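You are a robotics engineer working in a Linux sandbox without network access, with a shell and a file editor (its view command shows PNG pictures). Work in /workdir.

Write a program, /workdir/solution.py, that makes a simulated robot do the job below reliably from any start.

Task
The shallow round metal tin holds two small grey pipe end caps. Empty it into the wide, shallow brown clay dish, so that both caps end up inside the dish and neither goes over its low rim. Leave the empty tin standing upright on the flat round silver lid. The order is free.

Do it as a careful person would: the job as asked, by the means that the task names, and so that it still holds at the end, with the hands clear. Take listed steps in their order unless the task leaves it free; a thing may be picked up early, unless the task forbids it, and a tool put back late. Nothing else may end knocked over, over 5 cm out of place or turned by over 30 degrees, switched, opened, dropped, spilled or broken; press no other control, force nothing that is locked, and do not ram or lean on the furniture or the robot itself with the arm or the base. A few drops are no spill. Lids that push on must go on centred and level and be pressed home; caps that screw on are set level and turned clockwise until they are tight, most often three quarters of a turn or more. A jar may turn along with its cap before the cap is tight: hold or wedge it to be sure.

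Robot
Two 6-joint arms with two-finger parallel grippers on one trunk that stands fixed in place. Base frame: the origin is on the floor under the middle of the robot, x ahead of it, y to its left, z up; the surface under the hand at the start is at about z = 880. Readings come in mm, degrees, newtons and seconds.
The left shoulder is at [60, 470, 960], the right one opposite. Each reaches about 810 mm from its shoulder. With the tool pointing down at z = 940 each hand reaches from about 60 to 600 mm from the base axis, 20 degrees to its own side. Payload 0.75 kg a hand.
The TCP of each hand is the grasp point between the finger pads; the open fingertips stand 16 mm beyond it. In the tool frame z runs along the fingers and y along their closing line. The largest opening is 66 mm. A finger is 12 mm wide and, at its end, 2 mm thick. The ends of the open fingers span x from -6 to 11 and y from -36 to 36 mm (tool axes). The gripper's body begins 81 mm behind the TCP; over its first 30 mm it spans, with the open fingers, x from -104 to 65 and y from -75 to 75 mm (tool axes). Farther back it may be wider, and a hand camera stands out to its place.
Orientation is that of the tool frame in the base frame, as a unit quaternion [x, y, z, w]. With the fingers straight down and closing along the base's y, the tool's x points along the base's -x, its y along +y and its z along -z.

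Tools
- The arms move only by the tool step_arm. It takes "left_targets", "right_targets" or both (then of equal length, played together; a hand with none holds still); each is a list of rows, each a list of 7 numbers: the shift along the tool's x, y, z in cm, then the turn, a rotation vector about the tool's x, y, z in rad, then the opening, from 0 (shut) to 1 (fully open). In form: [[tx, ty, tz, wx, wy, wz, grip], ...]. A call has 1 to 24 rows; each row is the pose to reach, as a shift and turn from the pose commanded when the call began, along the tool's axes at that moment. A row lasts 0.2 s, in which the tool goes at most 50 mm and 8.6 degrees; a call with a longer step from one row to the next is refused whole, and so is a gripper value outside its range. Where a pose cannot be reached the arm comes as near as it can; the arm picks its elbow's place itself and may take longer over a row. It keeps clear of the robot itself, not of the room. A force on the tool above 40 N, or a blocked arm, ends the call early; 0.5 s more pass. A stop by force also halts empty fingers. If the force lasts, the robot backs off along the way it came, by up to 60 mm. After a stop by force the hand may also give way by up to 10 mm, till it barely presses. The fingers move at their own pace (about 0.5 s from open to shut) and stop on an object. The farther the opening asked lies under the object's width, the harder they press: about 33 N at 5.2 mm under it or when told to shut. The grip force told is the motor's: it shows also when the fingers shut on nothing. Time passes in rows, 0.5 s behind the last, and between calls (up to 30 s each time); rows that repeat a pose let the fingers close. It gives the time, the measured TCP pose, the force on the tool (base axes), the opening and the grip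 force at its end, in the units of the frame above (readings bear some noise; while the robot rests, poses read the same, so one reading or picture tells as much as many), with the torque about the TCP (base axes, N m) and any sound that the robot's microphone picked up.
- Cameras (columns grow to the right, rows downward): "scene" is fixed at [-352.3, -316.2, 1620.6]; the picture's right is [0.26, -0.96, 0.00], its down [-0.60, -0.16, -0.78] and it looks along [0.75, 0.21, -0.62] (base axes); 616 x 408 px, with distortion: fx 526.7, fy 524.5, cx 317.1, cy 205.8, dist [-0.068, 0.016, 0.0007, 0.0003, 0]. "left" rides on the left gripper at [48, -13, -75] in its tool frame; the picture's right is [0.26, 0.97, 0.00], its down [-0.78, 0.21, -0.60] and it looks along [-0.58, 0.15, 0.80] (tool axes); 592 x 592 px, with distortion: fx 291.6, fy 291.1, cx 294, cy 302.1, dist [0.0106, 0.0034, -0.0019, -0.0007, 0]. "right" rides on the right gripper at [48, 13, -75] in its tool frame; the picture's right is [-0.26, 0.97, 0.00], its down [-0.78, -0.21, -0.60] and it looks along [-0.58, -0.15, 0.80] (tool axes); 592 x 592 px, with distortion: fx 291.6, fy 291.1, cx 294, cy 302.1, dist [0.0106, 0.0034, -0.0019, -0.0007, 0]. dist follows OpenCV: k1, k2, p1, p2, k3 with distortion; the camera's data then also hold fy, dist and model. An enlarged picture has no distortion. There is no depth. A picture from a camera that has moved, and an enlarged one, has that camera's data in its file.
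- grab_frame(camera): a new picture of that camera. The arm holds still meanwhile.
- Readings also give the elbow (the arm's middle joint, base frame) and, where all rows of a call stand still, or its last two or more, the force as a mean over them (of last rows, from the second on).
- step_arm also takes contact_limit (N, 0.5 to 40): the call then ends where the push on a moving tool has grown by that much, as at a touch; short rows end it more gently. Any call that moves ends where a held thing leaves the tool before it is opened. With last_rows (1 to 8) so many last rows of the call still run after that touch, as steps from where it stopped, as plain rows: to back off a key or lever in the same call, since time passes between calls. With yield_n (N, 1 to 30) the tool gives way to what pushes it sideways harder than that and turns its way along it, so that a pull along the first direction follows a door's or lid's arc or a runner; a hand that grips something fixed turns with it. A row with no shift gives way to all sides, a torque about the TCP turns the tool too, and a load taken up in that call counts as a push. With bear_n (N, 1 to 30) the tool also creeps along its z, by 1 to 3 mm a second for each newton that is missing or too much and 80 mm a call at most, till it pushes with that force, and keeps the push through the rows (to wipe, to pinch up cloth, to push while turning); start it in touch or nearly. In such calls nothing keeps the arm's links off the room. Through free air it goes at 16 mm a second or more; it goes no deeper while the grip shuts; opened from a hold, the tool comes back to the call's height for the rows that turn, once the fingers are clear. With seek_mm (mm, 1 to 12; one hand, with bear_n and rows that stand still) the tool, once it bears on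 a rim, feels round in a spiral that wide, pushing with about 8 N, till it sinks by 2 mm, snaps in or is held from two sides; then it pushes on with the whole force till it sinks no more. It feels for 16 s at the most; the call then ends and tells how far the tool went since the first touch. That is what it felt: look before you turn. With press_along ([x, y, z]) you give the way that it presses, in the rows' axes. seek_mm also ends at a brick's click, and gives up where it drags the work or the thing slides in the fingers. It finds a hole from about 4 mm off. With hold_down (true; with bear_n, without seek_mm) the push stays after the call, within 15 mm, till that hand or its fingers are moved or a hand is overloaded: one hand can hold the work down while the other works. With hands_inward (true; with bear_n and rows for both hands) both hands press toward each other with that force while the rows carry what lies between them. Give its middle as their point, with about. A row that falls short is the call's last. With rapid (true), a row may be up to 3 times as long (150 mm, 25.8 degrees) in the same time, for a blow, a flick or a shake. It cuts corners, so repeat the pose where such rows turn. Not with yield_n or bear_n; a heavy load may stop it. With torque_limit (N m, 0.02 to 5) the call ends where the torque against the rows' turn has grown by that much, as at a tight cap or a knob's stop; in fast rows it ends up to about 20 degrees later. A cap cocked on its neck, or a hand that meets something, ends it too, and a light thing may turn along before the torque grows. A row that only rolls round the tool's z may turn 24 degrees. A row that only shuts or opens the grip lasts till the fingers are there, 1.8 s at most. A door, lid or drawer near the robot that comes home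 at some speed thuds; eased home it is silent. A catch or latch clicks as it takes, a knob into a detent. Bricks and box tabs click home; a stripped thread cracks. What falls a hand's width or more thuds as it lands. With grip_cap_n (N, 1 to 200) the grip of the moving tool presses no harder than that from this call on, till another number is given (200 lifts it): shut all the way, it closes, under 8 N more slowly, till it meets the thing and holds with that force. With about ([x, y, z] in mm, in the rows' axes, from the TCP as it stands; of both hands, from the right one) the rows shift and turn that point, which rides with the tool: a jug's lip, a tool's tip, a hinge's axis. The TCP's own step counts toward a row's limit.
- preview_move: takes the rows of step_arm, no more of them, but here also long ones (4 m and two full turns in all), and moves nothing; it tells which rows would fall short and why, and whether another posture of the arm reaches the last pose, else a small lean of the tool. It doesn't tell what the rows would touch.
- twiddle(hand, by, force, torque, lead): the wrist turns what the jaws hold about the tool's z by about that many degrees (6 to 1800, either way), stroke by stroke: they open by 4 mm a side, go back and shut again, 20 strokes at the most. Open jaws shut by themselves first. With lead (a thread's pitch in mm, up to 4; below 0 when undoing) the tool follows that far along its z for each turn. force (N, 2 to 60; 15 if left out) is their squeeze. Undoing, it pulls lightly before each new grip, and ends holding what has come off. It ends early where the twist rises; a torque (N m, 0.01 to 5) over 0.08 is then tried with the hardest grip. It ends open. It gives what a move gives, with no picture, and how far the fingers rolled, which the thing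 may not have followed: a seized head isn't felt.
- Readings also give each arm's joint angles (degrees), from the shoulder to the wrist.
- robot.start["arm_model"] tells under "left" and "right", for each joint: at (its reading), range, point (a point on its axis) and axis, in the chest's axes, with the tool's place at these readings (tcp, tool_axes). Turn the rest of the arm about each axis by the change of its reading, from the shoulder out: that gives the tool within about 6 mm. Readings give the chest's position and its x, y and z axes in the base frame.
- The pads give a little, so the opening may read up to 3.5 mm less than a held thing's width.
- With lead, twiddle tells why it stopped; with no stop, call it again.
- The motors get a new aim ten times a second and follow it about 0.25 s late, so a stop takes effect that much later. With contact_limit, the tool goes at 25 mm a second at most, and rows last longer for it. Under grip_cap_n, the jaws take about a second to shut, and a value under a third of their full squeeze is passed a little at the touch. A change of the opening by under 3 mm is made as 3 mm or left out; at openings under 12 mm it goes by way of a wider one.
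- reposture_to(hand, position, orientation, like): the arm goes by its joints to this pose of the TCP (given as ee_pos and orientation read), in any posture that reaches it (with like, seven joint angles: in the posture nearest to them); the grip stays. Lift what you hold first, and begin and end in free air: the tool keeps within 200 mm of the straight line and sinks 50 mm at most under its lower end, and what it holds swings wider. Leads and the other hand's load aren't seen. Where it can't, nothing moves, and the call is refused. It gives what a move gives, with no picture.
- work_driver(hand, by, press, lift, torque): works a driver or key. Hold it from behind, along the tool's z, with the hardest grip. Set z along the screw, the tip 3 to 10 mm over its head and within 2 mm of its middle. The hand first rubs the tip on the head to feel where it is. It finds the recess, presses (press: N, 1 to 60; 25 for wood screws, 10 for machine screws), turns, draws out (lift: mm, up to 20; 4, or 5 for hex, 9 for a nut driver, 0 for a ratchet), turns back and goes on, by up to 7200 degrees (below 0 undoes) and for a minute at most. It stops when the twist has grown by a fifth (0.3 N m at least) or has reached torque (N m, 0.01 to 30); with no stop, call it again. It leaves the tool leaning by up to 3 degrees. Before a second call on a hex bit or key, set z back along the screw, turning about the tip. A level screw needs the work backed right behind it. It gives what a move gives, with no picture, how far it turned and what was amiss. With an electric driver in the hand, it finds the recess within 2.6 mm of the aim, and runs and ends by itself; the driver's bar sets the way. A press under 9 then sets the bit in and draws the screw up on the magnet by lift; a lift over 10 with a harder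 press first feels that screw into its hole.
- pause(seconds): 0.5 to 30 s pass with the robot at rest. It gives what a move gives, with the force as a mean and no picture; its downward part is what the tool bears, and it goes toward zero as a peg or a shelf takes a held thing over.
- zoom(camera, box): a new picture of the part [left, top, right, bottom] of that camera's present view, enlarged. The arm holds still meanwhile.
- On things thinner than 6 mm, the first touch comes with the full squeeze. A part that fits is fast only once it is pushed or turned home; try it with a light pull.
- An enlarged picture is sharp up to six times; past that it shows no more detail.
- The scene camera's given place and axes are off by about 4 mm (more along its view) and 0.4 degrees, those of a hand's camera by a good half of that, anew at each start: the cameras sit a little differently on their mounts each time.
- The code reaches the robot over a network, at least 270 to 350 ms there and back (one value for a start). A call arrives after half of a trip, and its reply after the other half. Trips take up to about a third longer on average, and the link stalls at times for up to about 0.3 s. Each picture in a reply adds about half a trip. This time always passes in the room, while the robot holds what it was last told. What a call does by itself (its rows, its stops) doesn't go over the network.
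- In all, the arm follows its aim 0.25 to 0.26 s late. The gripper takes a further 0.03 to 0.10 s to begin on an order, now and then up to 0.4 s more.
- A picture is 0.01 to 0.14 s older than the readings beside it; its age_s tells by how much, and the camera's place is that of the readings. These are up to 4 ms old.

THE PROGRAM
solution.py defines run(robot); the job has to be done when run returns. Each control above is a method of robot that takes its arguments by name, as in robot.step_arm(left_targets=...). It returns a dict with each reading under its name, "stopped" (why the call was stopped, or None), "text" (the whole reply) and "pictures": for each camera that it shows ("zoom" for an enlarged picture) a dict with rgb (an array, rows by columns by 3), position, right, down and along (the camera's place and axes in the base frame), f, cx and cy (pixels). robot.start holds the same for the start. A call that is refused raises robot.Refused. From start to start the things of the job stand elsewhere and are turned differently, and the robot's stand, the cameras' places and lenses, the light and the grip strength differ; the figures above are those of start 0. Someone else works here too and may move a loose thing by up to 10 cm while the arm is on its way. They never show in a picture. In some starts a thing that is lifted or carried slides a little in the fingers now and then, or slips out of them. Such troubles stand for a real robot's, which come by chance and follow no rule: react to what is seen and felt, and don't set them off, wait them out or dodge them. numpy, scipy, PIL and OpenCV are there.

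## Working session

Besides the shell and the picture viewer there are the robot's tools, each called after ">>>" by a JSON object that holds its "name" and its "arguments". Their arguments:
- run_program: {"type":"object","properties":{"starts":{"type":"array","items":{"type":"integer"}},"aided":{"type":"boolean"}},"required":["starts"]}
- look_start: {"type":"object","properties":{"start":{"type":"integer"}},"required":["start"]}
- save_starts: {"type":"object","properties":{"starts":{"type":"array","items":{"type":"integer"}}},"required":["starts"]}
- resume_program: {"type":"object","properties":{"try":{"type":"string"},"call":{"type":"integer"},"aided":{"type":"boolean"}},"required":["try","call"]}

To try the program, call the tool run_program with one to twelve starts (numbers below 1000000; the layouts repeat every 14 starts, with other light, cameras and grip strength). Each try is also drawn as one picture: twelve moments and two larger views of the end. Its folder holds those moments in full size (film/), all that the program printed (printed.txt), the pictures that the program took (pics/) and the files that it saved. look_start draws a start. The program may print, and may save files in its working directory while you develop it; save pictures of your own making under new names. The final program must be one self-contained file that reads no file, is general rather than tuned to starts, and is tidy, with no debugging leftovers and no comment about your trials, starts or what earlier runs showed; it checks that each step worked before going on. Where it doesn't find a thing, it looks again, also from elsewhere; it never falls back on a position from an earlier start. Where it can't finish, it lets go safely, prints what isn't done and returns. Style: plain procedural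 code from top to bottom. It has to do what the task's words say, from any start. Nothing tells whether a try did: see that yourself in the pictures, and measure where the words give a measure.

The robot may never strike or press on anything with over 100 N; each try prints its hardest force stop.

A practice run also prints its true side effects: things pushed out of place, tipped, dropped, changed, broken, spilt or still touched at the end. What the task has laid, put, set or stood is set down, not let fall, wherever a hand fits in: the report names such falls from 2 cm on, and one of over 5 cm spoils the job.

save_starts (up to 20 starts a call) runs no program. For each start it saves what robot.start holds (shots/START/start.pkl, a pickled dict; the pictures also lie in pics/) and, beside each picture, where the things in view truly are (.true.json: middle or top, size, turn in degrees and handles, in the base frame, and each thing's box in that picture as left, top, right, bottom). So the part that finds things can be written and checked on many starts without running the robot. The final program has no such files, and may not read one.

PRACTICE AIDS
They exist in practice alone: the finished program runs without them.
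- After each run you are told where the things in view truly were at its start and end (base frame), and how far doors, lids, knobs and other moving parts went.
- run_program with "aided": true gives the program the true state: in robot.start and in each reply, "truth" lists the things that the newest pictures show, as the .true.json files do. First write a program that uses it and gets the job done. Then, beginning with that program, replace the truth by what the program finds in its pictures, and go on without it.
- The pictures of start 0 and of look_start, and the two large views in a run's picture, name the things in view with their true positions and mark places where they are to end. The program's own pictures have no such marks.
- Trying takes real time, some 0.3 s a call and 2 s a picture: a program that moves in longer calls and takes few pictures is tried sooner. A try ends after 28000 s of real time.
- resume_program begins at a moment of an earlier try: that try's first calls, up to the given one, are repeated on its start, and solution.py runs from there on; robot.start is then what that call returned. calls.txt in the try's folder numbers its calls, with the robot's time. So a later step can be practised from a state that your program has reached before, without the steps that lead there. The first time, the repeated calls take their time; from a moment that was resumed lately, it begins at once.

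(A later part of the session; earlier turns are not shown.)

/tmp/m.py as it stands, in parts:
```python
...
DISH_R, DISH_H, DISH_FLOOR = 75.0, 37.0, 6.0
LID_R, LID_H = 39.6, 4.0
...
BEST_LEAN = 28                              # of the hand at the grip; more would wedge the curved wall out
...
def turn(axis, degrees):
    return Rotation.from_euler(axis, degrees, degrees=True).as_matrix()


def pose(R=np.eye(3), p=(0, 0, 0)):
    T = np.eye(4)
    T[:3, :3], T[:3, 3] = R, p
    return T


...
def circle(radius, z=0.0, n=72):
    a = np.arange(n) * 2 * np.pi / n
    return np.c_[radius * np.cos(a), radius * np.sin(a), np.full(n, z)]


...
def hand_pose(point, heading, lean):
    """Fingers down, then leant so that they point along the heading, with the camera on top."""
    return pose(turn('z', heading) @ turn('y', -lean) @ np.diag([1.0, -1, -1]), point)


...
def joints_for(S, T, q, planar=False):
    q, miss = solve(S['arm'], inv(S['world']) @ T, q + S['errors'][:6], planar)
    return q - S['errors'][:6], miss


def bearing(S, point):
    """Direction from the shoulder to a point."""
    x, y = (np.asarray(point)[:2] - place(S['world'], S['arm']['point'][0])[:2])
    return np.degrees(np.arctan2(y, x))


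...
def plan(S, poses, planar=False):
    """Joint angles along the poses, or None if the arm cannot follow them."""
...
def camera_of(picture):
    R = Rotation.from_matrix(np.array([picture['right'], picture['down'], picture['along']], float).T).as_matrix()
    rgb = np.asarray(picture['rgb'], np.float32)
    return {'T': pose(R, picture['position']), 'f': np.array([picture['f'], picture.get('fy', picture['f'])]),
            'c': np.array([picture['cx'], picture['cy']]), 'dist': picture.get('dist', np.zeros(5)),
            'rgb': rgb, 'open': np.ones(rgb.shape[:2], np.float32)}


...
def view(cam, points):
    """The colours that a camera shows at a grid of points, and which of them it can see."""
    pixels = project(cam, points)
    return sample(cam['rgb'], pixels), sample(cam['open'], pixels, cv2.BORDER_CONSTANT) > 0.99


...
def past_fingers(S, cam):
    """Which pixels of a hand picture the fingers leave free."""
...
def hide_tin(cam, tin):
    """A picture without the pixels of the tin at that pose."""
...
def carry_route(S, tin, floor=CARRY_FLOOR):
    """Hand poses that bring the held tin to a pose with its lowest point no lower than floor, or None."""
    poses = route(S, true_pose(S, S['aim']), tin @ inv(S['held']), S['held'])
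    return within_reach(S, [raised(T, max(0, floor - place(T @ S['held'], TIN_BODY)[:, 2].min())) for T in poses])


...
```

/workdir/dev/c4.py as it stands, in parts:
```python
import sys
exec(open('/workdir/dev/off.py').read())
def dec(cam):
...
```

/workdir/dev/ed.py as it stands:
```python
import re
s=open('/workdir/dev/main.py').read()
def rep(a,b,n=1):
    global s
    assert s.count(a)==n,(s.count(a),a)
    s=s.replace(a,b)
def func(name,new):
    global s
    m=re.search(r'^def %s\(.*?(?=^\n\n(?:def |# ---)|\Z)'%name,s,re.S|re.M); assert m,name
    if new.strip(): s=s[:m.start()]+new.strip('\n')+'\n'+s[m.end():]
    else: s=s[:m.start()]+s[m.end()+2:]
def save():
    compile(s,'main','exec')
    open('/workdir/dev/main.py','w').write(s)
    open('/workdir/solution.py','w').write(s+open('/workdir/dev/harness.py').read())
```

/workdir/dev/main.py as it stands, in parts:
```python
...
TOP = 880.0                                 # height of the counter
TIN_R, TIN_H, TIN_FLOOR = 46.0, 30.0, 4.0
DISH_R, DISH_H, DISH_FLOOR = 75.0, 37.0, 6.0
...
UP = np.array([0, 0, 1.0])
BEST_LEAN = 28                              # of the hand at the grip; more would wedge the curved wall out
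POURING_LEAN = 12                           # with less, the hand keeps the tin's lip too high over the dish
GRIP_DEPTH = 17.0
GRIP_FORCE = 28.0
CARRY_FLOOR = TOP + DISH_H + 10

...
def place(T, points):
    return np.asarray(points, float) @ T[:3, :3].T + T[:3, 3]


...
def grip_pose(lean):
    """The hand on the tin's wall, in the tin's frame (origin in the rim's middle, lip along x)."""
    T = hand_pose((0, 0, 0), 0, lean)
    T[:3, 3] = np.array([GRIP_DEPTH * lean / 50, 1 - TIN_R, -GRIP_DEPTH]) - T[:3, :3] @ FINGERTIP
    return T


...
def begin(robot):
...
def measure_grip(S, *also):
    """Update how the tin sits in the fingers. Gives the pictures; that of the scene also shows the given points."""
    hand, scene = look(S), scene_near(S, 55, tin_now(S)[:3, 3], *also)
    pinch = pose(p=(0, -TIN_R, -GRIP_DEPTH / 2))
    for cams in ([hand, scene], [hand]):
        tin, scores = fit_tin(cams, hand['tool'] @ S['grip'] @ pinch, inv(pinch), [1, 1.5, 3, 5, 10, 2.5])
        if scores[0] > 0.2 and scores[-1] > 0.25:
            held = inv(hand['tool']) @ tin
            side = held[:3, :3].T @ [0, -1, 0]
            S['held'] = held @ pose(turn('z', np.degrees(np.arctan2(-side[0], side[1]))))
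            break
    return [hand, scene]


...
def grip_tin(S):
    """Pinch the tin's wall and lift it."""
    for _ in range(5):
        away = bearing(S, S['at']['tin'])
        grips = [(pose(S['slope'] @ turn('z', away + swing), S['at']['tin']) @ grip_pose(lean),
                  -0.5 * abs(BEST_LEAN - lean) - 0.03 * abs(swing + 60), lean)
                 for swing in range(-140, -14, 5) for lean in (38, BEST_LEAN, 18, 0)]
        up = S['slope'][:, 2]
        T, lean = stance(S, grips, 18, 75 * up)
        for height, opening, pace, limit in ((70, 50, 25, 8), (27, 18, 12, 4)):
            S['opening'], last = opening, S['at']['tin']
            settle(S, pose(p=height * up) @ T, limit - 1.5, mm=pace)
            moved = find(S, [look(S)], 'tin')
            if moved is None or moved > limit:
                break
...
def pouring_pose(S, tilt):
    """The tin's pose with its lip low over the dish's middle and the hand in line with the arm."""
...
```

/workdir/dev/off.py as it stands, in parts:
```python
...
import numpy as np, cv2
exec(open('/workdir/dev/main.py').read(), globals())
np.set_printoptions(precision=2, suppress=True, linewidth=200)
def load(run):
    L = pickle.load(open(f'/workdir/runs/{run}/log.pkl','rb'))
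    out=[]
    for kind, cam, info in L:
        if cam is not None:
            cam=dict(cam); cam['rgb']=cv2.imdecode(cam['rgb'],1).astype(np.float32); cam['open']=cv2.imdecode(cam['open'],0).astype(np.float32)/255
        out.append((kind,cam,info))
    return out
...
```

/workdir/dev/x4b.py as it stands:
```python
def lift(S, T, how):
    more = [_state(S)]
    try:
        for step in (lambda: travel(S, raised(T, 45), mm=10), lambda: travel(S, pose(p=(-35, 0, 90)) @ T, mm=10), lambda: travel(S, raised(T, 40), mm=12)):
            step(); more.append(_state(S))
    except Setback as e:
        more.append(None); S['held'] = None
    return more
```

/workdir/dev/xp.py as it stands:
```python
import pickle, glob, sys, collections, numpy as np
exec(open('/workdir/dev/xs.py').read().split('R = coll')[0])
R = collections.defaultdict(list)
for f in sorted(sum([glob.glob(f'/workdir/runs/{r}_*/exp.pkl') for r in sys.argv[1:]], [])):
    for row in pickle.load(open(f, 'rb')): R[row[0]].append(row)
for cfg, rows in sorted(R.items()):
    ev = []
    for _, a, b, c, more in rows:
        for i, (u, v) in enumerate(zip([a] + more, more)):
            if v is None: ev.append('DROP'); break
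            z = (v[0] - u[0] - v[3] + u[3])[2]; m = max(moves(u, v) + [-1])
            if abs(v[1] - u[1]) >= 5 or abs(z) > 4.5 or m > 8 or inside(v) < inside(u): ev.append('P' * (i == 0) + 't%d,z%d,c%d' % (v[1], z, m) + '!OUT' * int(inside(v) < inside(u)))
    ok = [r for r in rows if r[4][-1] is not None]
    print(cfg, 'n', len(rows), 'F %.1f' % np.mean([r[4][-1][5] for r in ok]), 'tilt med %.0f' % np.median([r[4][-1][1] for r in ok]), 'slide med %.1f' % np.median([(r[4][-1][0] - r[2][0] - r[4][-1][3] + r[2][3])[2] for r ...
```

```bash
cd /workdir && cat > /tmp/a.py <<'E'
src=open('/workdir/dev/off.py').read().replace("open('/workdir/dev/main.py').read()","open('/workdir/dev/main.py').read().replace('@ [-12, 0, 0]','@ OFF')")
exec(src)
import types
d = sorted(glob.glob('/workdir/shots/*/start.pkl'))[0]
S = begin(types.SimpleNamespace(start=pickle.load(open(d, 'rb'))))
S['at']['dish'] = np.array([460, -310, 917.]); GRIP_DEPTH = 21
for OFF in ([-12,0,0],[0,0,0],[-12,-15,0],[-4,-12,0],[8,0,0]):
    print(OFF)
    for lean in (22, 16, 10, 4):
        S['held'] = inv(grip_pose(lean))
        print('   ', lean, [int(place(pouring_pose(S, t), [TIN_R, 0, 0])[2] - TOP - DISH_FLOOR) for t in (80, 90, 100, 105, 110, 115, 120)])
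E
python3 /tmp/a.py
```

```text
[-12, 0, 0]
    22 [31, 28, 28, 28, 28, 35, 44]
    16 [31, 28, 35, 52, 61, 70, 79]
    10 [31, 41, 56, 64, 71, 79, 86]
    4 [38, 52, 65, 73, 80, 88, 101]
[0, 0, 0]
    22 [31, 28, 28, 28, 28, 35, 44]
    16 [31, 28, 28, 28, 35, 44, 56]
    10 [31, 28, 28, 35, 44, 59, 82]
    4 [31, 28, 35, 44, 76, 83, 101]
[-12, -15, 0]
    22 [34, 28, 28, 28, 28, 35, 44]
    16 [34, 28, 28, 28, 35, 44, 56]
    10 [34, 28, 28, 35, 44, 59, 80]
    4 [34, 28, 35, 44, 74, 82, 101]
[-4, -12, 0]
    22 [31, 28, 28, 28, 28, 35, 44]
    16 [31, 28, 28, 28, 35, 44, 56]
    10 [31, 28, 28, 35, 44, 59, 79]
    4 [31, 28, 35, 44, 61, 82, 101]
[8, 0, 0]
    22 [31, 28, 28, 28, 28, 35, 44]
    16 [31, 28, 28, 28, 35, 44, 56]
    10 [31, 28, 28, 35, 44, 59, 79]
    4 [31, 28, 35, 44, 61, 82, 101]
```

```bash
cd /workdir; (cat dev/main.py dev/harness.py; echo "SETS=[(20,22,6,0),(13,22,6,0),(17,22,9,0)]; REPEAT=11"; cat dev/x4.py dev/x4b.py) > solution.py
```

```text
(no output)
```

>>> {"name": "run_program", "arguments": {"starts": [46,73,74,38], "aided": true}}

```text
start 46: the program ran to its end; ended at 700 s after 383 calls; force stops 0; side effects: pad tin was dropped, not set down; picture: runs/027_start46/film.png
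truly, at the start (base frame, mm): pipe end cap middle [460.0, -150.0, 893.0], turned -90.0 degrees; clay dish middle [460.0, -310.0, 898.0], turned -90.0 degrees; pipe end cap middle [460.0, -190.0, 893.0], turned -90.0 degrees; pad tin middle [460.0, -170.0, 895.0], turned -90.0 degrees; tin lid middle [447.0, -48.0, 882.0], turned -166.0 degrees; forty millimetre deck screw middle [318.0, -361.0, 883.0], turned -60.0 degrees; forty millimetre deck screw middle [366.0, -343.0, 883.0], turned -20.0 degrees; tap spout middle [632.0, 569.0, 976.0], turned to -40.0 degrees (shut -60.0, open 60.0); motor oil can middle [455.0, -515.0, 1047.0], turned -94.0 degrees; forty millimetre deck screw middle [312.0, -85.0, 883.0], turned -72.0 degrees; forty millimetre deck screw middle [355.0, -80.0, 883.0], turned -5.0 degrees; tap lever middle [726.0, 472.0, 998.0], turned to -0.0 degrees (shut 0.0, open 30.0); rusty nipple middle [559.0, -204.0, 894.0], turned -102.0 degrees; duct tape middle [336.0, -7.0, 905.0], turned -90.0 degrees; pole clamp middle [553.0, -55.0, 1059.0], turned -90.0 degrees; coffee maker stop button middle [671.0, -230.0, 1112.0], slid to -0.0 (shut 0.0, open 4.0)
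truly, at the end (base frame, mm): pipe end cap middle [486.0, -163.0, 893.0], turned -72.0 degrees; clay dish middle [460.0, -310.0, 898.0], turned -90.0 degrees; pipe end cap middle [474.0, -144.0, 893.0], turned -146.0 degrees; pad tin middle [463.0, -172.0, 895.0], turned -155.0 degrees; tin lid middle [447.0, -48.0, 882.0], turned -166.0 degrees; rusty nipple middle [559.0, -204.0, 894.0], turned -102.0 degrees; forty millimetre deck screw middle [355.0, -80.0, 883.0], turned -5.0 degrees; forty millimetre deck screw middle [312.0, -85.0, 883.0], turned -72.0 degrees; old pipe middle [614.0, -188.0, 892.0], turned -89.0 degrees; corroded flat bar middle [621.0, -190.0, 912.0], turned -102.0 degrees; corroded pipe middle [641.0, -195.0, 891.0], turned -89.0 degrees; duct tape middle [336.0, -7.0, 905.0], turned -90.0 degrees; pole clamp middle [553.0, -55.0, 1059.0], turned -90.0 degrees; black hose middle [638.0, -345.0, 913.0]; drip emitter middle [496.0, 69.0, 890.0], turned -90.0 degrees; sprinkler base middle [640.0, -393.0, 931.0], turned -90.0 degrees
truly, parts that move: tap spout turns from -60 (shut) to 60 (open) degrees: -40 at the start, -40 to -40 on the way, -40 at the end; tap lever turns from 0 (shut) to 30 (open) degrees: -0 at the start, -0 to -0 on the way, -0 at the end; coffee maker stop button slides from 0 (shut) to 4 (open) mm: -0 at the start, -0 to -0 on the way, -0 at the end; brew button slides from 0 (shut) to 4 (open) mm: -0 at the start, -0 to -0 on the way, -0 at the end

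start 73: the program ran to its end; ended at 762 s after 407 calls; force stops 0; side effects: none; picture: runs/027_start73/film.png
truly, at the start (base frame, mm): pipe end cap middle [480.0, -142.0, 893.0], turned -98.0 degrees; clay dish middle [510.0, -310.0, 898.0], turned -90.0 degrees; pipe end cap middle [474.0, -182.0, 893.0], turned -98.0 degrees; pad tin middle [477.0, -162.0, 895.0], turned -98.0 degrees; tin lid middle [475.0, -66.0, 882.0], turned -90.0 degrees; forty millimetre deck screw middle [368.0, -361.0, 883.0], turned -60.0 degrees; forty millimetre deck screw middle [416.0, -343.0, 883.0], turned -20.0 degrees; forty millimetre deck screw middle [362.0, -85.0, 883.0], turned -72.0 degrees; motor oil can middle [505.0, -515.0, 1047.0], turned -94.0 degrees; forty millimetre deck screw middle [405.0, -80.0, 883.0], turned -5.0 degrees; tap spout middle [682.0, 569.0, 976.0], turned to -40.0 degrees (shut -60.0, open 60.0); duct tape middle [386.0, -7.0, 905.0], turned -90.0 degrees; rusty nipple middle [609.0, -204.0, 894.0], turned -102.0 degrees; tap lever middle [776.0, 472.0, 998.0], turned to -0.0 degrees (shut 0.0, open 30.0); pole clamp middle [603.0, -55.0, 1059.0], turned -90.0 degrees; coffee maker stop button middle [721.0, -230.0, 1112.0], slid to -0.0 (shut 0.0, open 4.0)
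truly, at the end (base frame, mm): pipe end cap middle [496.0, -189.0, 893.0], turned -13.0 degrees; clay dish middle [510.0, -310.0, 898.0], turned -90.0 degrees; pipe end cap middle [511.0, -152.0, 893.0], turned 179.0 degrees; pad tin middle [482.0, -166.0, 895.0], turned 127.0 degrees; tin lid middle [475.0, -66.0, 882.0], turned -90.0 degrees; forty millimetre deck screw middle [405.0, -80.0, 883.0], turned -5.0 degrees; forty millimetre deck screw middle [362.0, -85.0, 883.0], turned -72.0 degrees; rusty nipple middle [609.0, -204.0, 894.0], turned -102.0 degrees; forty millimetre deck screw middle [368.0, -361.0, 883.0], turned -60.0 degrees; old pipe middle [664.0, -188.0, 892.0], turned -89.0 degrees; duct tape middle [386.0, -7.0, 905.0], turned -90.0 degrees; corroded flat bar middle [671.0, -190.0, 912.0], turned -102.0 degrees; corroded pipe middle [691.0, -195.0, 891.0], turned -89.0 degrees; pole clamp middle [603.0, -55.0, 1059.0], turned -90.0 degrees; black hose middle [688.0, -345.0, 913.0]; drip emitter middle [546.0, 69.0, 890.0], turned -90.0 degrees
truly, parts that move: tap spout turns from -60 (shut) to 60 (open) degrees: -40 at the start, -40 to -40 on the way, -40 at the end; tap lever turns from 0 (shut) to 30 (open) degrees: -0 at the start, -0 to -0 on the way, -0 at the end; coffee maker stop button slides from 0 (shut) to 4 (open) mm: -0 at the start, -0 to -0 on the way, -0 at the end; brew button slides from 0 (shut) to 4 (open) mm: -0 at the start, -0 to -0 on the way, -0 at the end

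start 74: the program ran to its end; ended at 717 s after 390 calls; force stops 0; side effects: none; picture: runs/027_start74/film.png
truly, at the start (base frame, mm): pipe end cap middle [460.0, -150.0, 893.0], turned -90.0 degrees; clay dish middle [460.0, -310.0, 898.0], turned -90.0 degrees; pipe end cap middle [460.0, -190.0, 893.0], turned -90.0 degrees; pad tin middle [460.0, -170.0, 895.0], turned -90.0 degrees; tin lid middle [447.0, -48.0, 882.0], turned -167.0 degrees; forty millimetre deck screw middle [318.0, -361.0, 883.0], turned -60.0 degrees; forty millimetre deck screw middle [366.0, -343.0, 883.0], turned -20.0 degrees; tap spout middle [632.0, 569.0, 976.0], turned to -40.0 degrees (shut -60.0, open 60.0); motor oil can middle [455.0, -515.0, 1047.0], turned -94.0 degrees; forty millimetre deck screw middle [312.0, -85.0, 883.0], turned -72.0 degrees; forty millimetre deck screw middle [355.0, -80.0, 883.0], turned -5.0 degrees; pole clamp middle [553.0, -55.0, 1059.0], turned -90.0 degrees; rusty nipple middle [559.0, -204.0, 894.0], turned -102.0 degrees; duct tape middle [336.0, -7.0, 905.0], turned -90.0 degrees; tap lever middle [726.0, 472.0, 998.0], turned to -0.0 degrees (shut 0.0, open 30.0); coffee maker stop button middle [671.0, -230.0, 1112.0], slid to -0.0 (shut 0.0, open 4.0)
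truly, at the end (base frame, mm): pipe end cap middle [465.0, -181.0, 893.0], turned 0.0 degrees; clay dish middle [460.0, -310.0, 898.0], turned -90.0 degrees; pipe end cap middle [485.0, -193.0, 893.0], turned 98.0 degrees; pad tin middle [462.0, -171.0, 895.0], turned -139.0 degrees; tin lid middle [447.0, -48.0, 882.0], turned -167.0 degrees; rusty nipple middle [559.0, -204.0, 894.0], turned -102.0 degrees; forty millimetre deck screw middle [355.0, -80.0, 883.0], turned -5.0 degrees; forty millimetre deck screw middle [312.0, -85.0, 883.0], turned -72.0 degrees; old pipe middle [614.0, -188.0, 892.0], turned -89.0 degrees; corroded flat bar middle [621.0, -190.0, 912.0], turned -102.0 degrees; corroded pipe middle [641.0, -195.0, 891.0], turned -89.0 degrees; duct tape middle [336.0, -7.0, 905.0], turned -90.0 degrees; pole clamp middle [553.0, -55.0, 1059.0], turned -90.0 degrees; black hose middle [638.0, -346.0, 913.0]; sprinkler base middle [640.0, -393.0, 931.0], turned -90.0 degrees; drip emitter middle [496.0, 69.0, 890.0], turned -90.0 degrees
truly, parts that move: tap spout turns from -60 (shut) to 60 (open) degrees: -40 at the start, -40 to -40 on the way, -40 at the end; tap lever turns from 0 (shut) to 30 (open) degrees: -0 at the start, -0 to -0 on the way, -0 at the end; coffee maker stop button slides from 0 (shut) to 4 (open) mm: -0 at the start, -0 to -0 on the way, -0 at the end; brew button slides from 0 (shut) to 4 (open) mm: -0 at the start, -0 to -0 on the way, -0 at the end

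start 38: the program ran to its end; ended at 726 s after 398 calls; force stops 0; side effects: none; picture: runs/027_start38/film.png
truly, at the start (base frame, mm): pipe end cap middle [460.0, -150.0, 893.0], turned -90.0 degrees; clay dish middle [460.0, -310.0, 898.0], turned -90.0 degrees; pipe end cap middle [460.0, -190.0, 893.0], turned -90.0 degrees; pad tin middle [460.0, -170.0, 895.0], turned -90.0 degrees; tin lid middle [452.0, -45.0, 882.0], turned -179.0 degrees; forty millimetre deck screw middle [318.0, -361.0, 883.0], turned -60.0 degrees; forty millimetre deck screw middle [366.0, -343.0, 883.0], turned -20.0 degrees; tap spout middle [632.0, 569.0, 976.0], turned to -40.0 degrees (shut -60.0, open 60.0); motor oil can middle [455.0, -515.0, 1047.0], turned -94.0 degrees; forty millimetre deck screw middle [312.0, -85.0, 883.0], turned -72.0 degrees; forty millimetre deck screw middle [355.0, -80.0, 883.0], turned -5.0 degrees; rusty nipple middle [559.0, -204.0, 894.0], turned -102.0 degrees; tap lever middle [726.0, 472.0, 998.0], turned to -0.0 degrees (shut 0.0, open 30.0); duct tape middle [336.0, -7.0, 905.0], turned -90.0 degrees; pole clamp middle [553.0, -55.0, 1059.0], turned -90.0 degrees; coffee maker stop button middle [671.0, -230.0, 1112.0], slid to -0.0 (shut 0.0, open 4.0)
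truly, at the end (base frame, mm): pipe end cap middle [461.0, -153.0, 893.0], turned 161.0 degrees; clay dish middle [460.0, -310.0, 898.0], turned -90.0 degrees; pipe end cap middle [491.0, -161.0, 893.0], turned -97.0 degrees; pad tin middle [461.0, -171.0, 895.0], turned -119.0 degrees; tin lid middle [452.0, -45.0, 882.0], turned -179.0 degrees; rusty nipple middle [559.0, -204.0, 894.0], turned -102.0 degrees; forty millimetre deck screw middle [355.0, -80.0, 883.0], turned -5.0 degrees; forty millimetre deck screw middle [366.0, -343.0, 883.0], turned -20.0 degrees; forty millimetre deck screw middle [312.0, -85.0, 883.0], turned -72.0 degrees; old pipe middle [614.0, -188.0, 892.0], turned -89.0 degrees; corroded flat bar middle [621.0, -190.0, 912.0], turned -102.0 degrees; forty millimetre deck screw middle [318.0, -361.0, 883.0], turned -60.0 degrees; corroded pipe middle [641.0, -195.0, 891.0], turned -89.0 degrees; duct tape middle [336.0, -7.0, 905.0], turned -90.0 degrees; pole clamp middle [553.0, -55.0, 1059.0], turned -90.0 degrees; black hose middle [638.0, -345.0, 913.0]
truly, parts that move: tap spout turns from -60 (shut) to 60 (open) degrees: -40 at the start, -40 to -40 on the way, -40 at the end; tap lever turns from 0 (shut) to 30 (open) degrees: -0 at the start, -0 to -0 on the way, -0 at the end; coffee maker stop button slides from 0 (shut) to 4 (open) mm: -0 at the start, -0 to -0 on the way, -0 at the end; brew button slides from 0 (shut) to 4 (open) mm: -0 at the start, -0 to -0 on the way, -0 at the end
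```

```bash
cd /workdir; python3 dev/xp.py 027; grep -h setback runs/027_*/trace.txt | cut -c1-90 | sort | uniq -c
```

```text
(13, 22, 6, 0) n 44 F 8.4 tilt med 2 slide med -0.8 : Pt1,z0,c11 t5,z-9,c20 Pt4,z3,c8 t2,z-1,c13 t4,z-1,c26 t4,z-4,c13 t3,z-12,c129 t2,z-1,c34 t1,z-1,c113
(17, 22, 9, 0) n 44 F 10.1 tilt med 2 slide med -0.2 : t3,z0,c120 t6,z0,c9 t5,z-1,c139 Pt4,z4,c4 t4,z-3,c23 t6,z-1,c5
(20, 22, 6, 0) n 44 F 8.0 tilt med 2 slide med -0.2 : t0,z-8,c1 t4,z0,c39 DROP Pt2,z1,c9 Pt5,z4,c5 t4,z-2,c24 DROP DROP t6,z-1,c1 t11,z-32,c13 DROP Pt5,z4,c1
```

```bash
cd /workdir; python3 - <<'E'
import pickle
rows = pickle.load(open('/workdir/runs/027_start46/exp.pkl','rb'))
print([(k, r[0][:3], len(r[4])) for k, r in enumerate(rows) if r[4][-1] is None], len(rows))
E
cat > /tmp/e.py <<'E'
exec(open('/workdir/dev/ed.py').read())
rep('''BEST_LEAN = 28                              # of the hand at the grip; more would wedge the curved wall out
POURING_LEAN = 12                           # with less, the hand keeps the tin's lip too high over the dish
GRIP_DEPTH = 17.0
GRIP_FORCE = 28.0
''', '''BEST_LEAN = 15                              # of the hand at the grip; more would wedge the curved wall out
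POURING_LEAN = 5                            # with less, the hand keeps the tin's lip too high over the dish
GRIP_DEPTH = 22.0
GRIP_FORCE = 7.5                            # a hard pinch makes the thin wall snap round and toss the caps
''')
rep("for lean in (38, BEST_LEAN, 18, 0)]", "for lean in (BEST_LEAN, 26, 38, 0)]")
rep("@ [-12, 0, 0]", "@ [-6, -12, 0]")
rep("[1, 1.5, 3, 5, 10, 2.5]", "[1, 1.5, 4.5, 5, 8, 2.5]")
save()
E
python3 /tmp/e.py; cat > /tmp/a.py <<'E'
exec(open('/workdir/dev/off.py').read())
import types
st = pickle.load(open(sorted(glob.glob('/workdir/shots/*/start.pkl'))[0], 'rb'))
S = begin(types.SimpleNamespace(start=st)); cam = camera_of(st['pictures']['right']); S['reply'] = dict(st, right_opening=4); cam['open'] = past_fingers(S, cam)
def shown(tin, pts):
    c = hide_tin(dict(cam, T=tin @ inv(S['held']) @ S['mount']), tin); return round(float(view(c, pts[None])[1].mean()), 2)
for GRIP_DEPTH, lean in ((17, 28), (22, 15)):
    S['held'] = inv(grip_pose(lean)); lid = circle(LID_R, 884); tin = pose(p=(0, 0, 914))
    print(lean, {off: [shown(tin @ pose(turn('y', t), off), lid) for t in (10, 0, -10)] for off in ((-75, -20, 70), (-95, 0, 85), (-65, -20, 70), (-75, -20, 55), (-60, -35, 60))})
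    S['at']['dish'] = np.array([460, -310, 917.]); print('  dish', [shown(pouring_pose(S, t), S['at']['dish'] + circle(DISH_R)) for t in (15, 25, 35, 45)])
for dish in ((410, -310), (460, -360), (510, -310), (560, -310), (620, -310), (350, -300)):
    S['at']['dish'] = np.array([*dish, 917.]); out = []
    for lean in (5, 10, 15, 26):
        S['held'] = inv(grip_pose(lean)); b = bearing(S, S['at']['dish'])
        S['aim'] = joints_for(S, hand_pose(np.r_[dish, 990], b - 150, 0), np.array([b, 10, 90, 0, 80, -150.]))[0]
        first = next((t for t in (15, 25, 35, 45, 55, 65) if carry_route(S, pouring_pose(S, t))), None)
        if first is None: out.append(None); continue
        S['aim'] = plan(S, carry_route(S, pouring_pose(S, first)))[-1]
        last = first
        for t in range(first + 5, 131, 5):
            p = plan(S, [pouring_pose(S, t) @ inv(S['held'])], True)
            if p is None: break
            S['aim'], last = p[-1], t
        out.append((first, last, int(S['aim'][4])))
    print(dish, out)
print(S['arm']['range'].tolist())
E
python3 /tmp/a.py
```

```text
[(19, (20, 22, 6), 3)] 33
28 {(-75, -20, 70): [0.6, 0.46, 0.26], (-95, 0, 85): [0.82, 0.64, 0.5], (-65, -20, 70): [0.53, 0.38, 0.14], (-75, -20, 55): [0.61, 0.49, 0.31], (-60, -35, 60): [0.47, 0.26, 0.0]}
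  dish [0.18, 0.15, 0.15, 0.15]
15 {(-75, -20, 70): [0.46, 0.58, 0.46], (-95, 0, 85): [0.54, 0.64, 0.67], (-65, -20, 70): [0.5, 0.51, 0.38], (-75, -20, 55): [0.36, 0.6, 0.49], (-60, -35, 60): [0.58, 0.44, 0.28]}
  dish [0.14, 0.12, 0.12, 0.12]
(410, -310) [(15, 120, -103), (15, 125, -103), (15, 130, -104), (15, 130, -96)]
(460, -360) [(15, 125, -103), (15, 130, -104), (15, 130, -100), (15, 130, -91)]
(510, -310) [(15, 130, -99), (15, 130, -96), (15, 130, -92), (15, 130, -83)]
(560, -310) [(15, 130, -93), (15, 130, -90), (25, 130, -86), (35, 130, -77)]
(620, -310) [None, None, None, None]
(350, -300) [(15, 115, -105), (15, 115, -103), (15, 120, -104), (15, 130, -104)]
[[-175.0, 175.0], [-104.0, 70.0], [28.0, 178.0], [-175.0, 175.0], [-105.0, 126.0], [-166.25, 166.25]]
```

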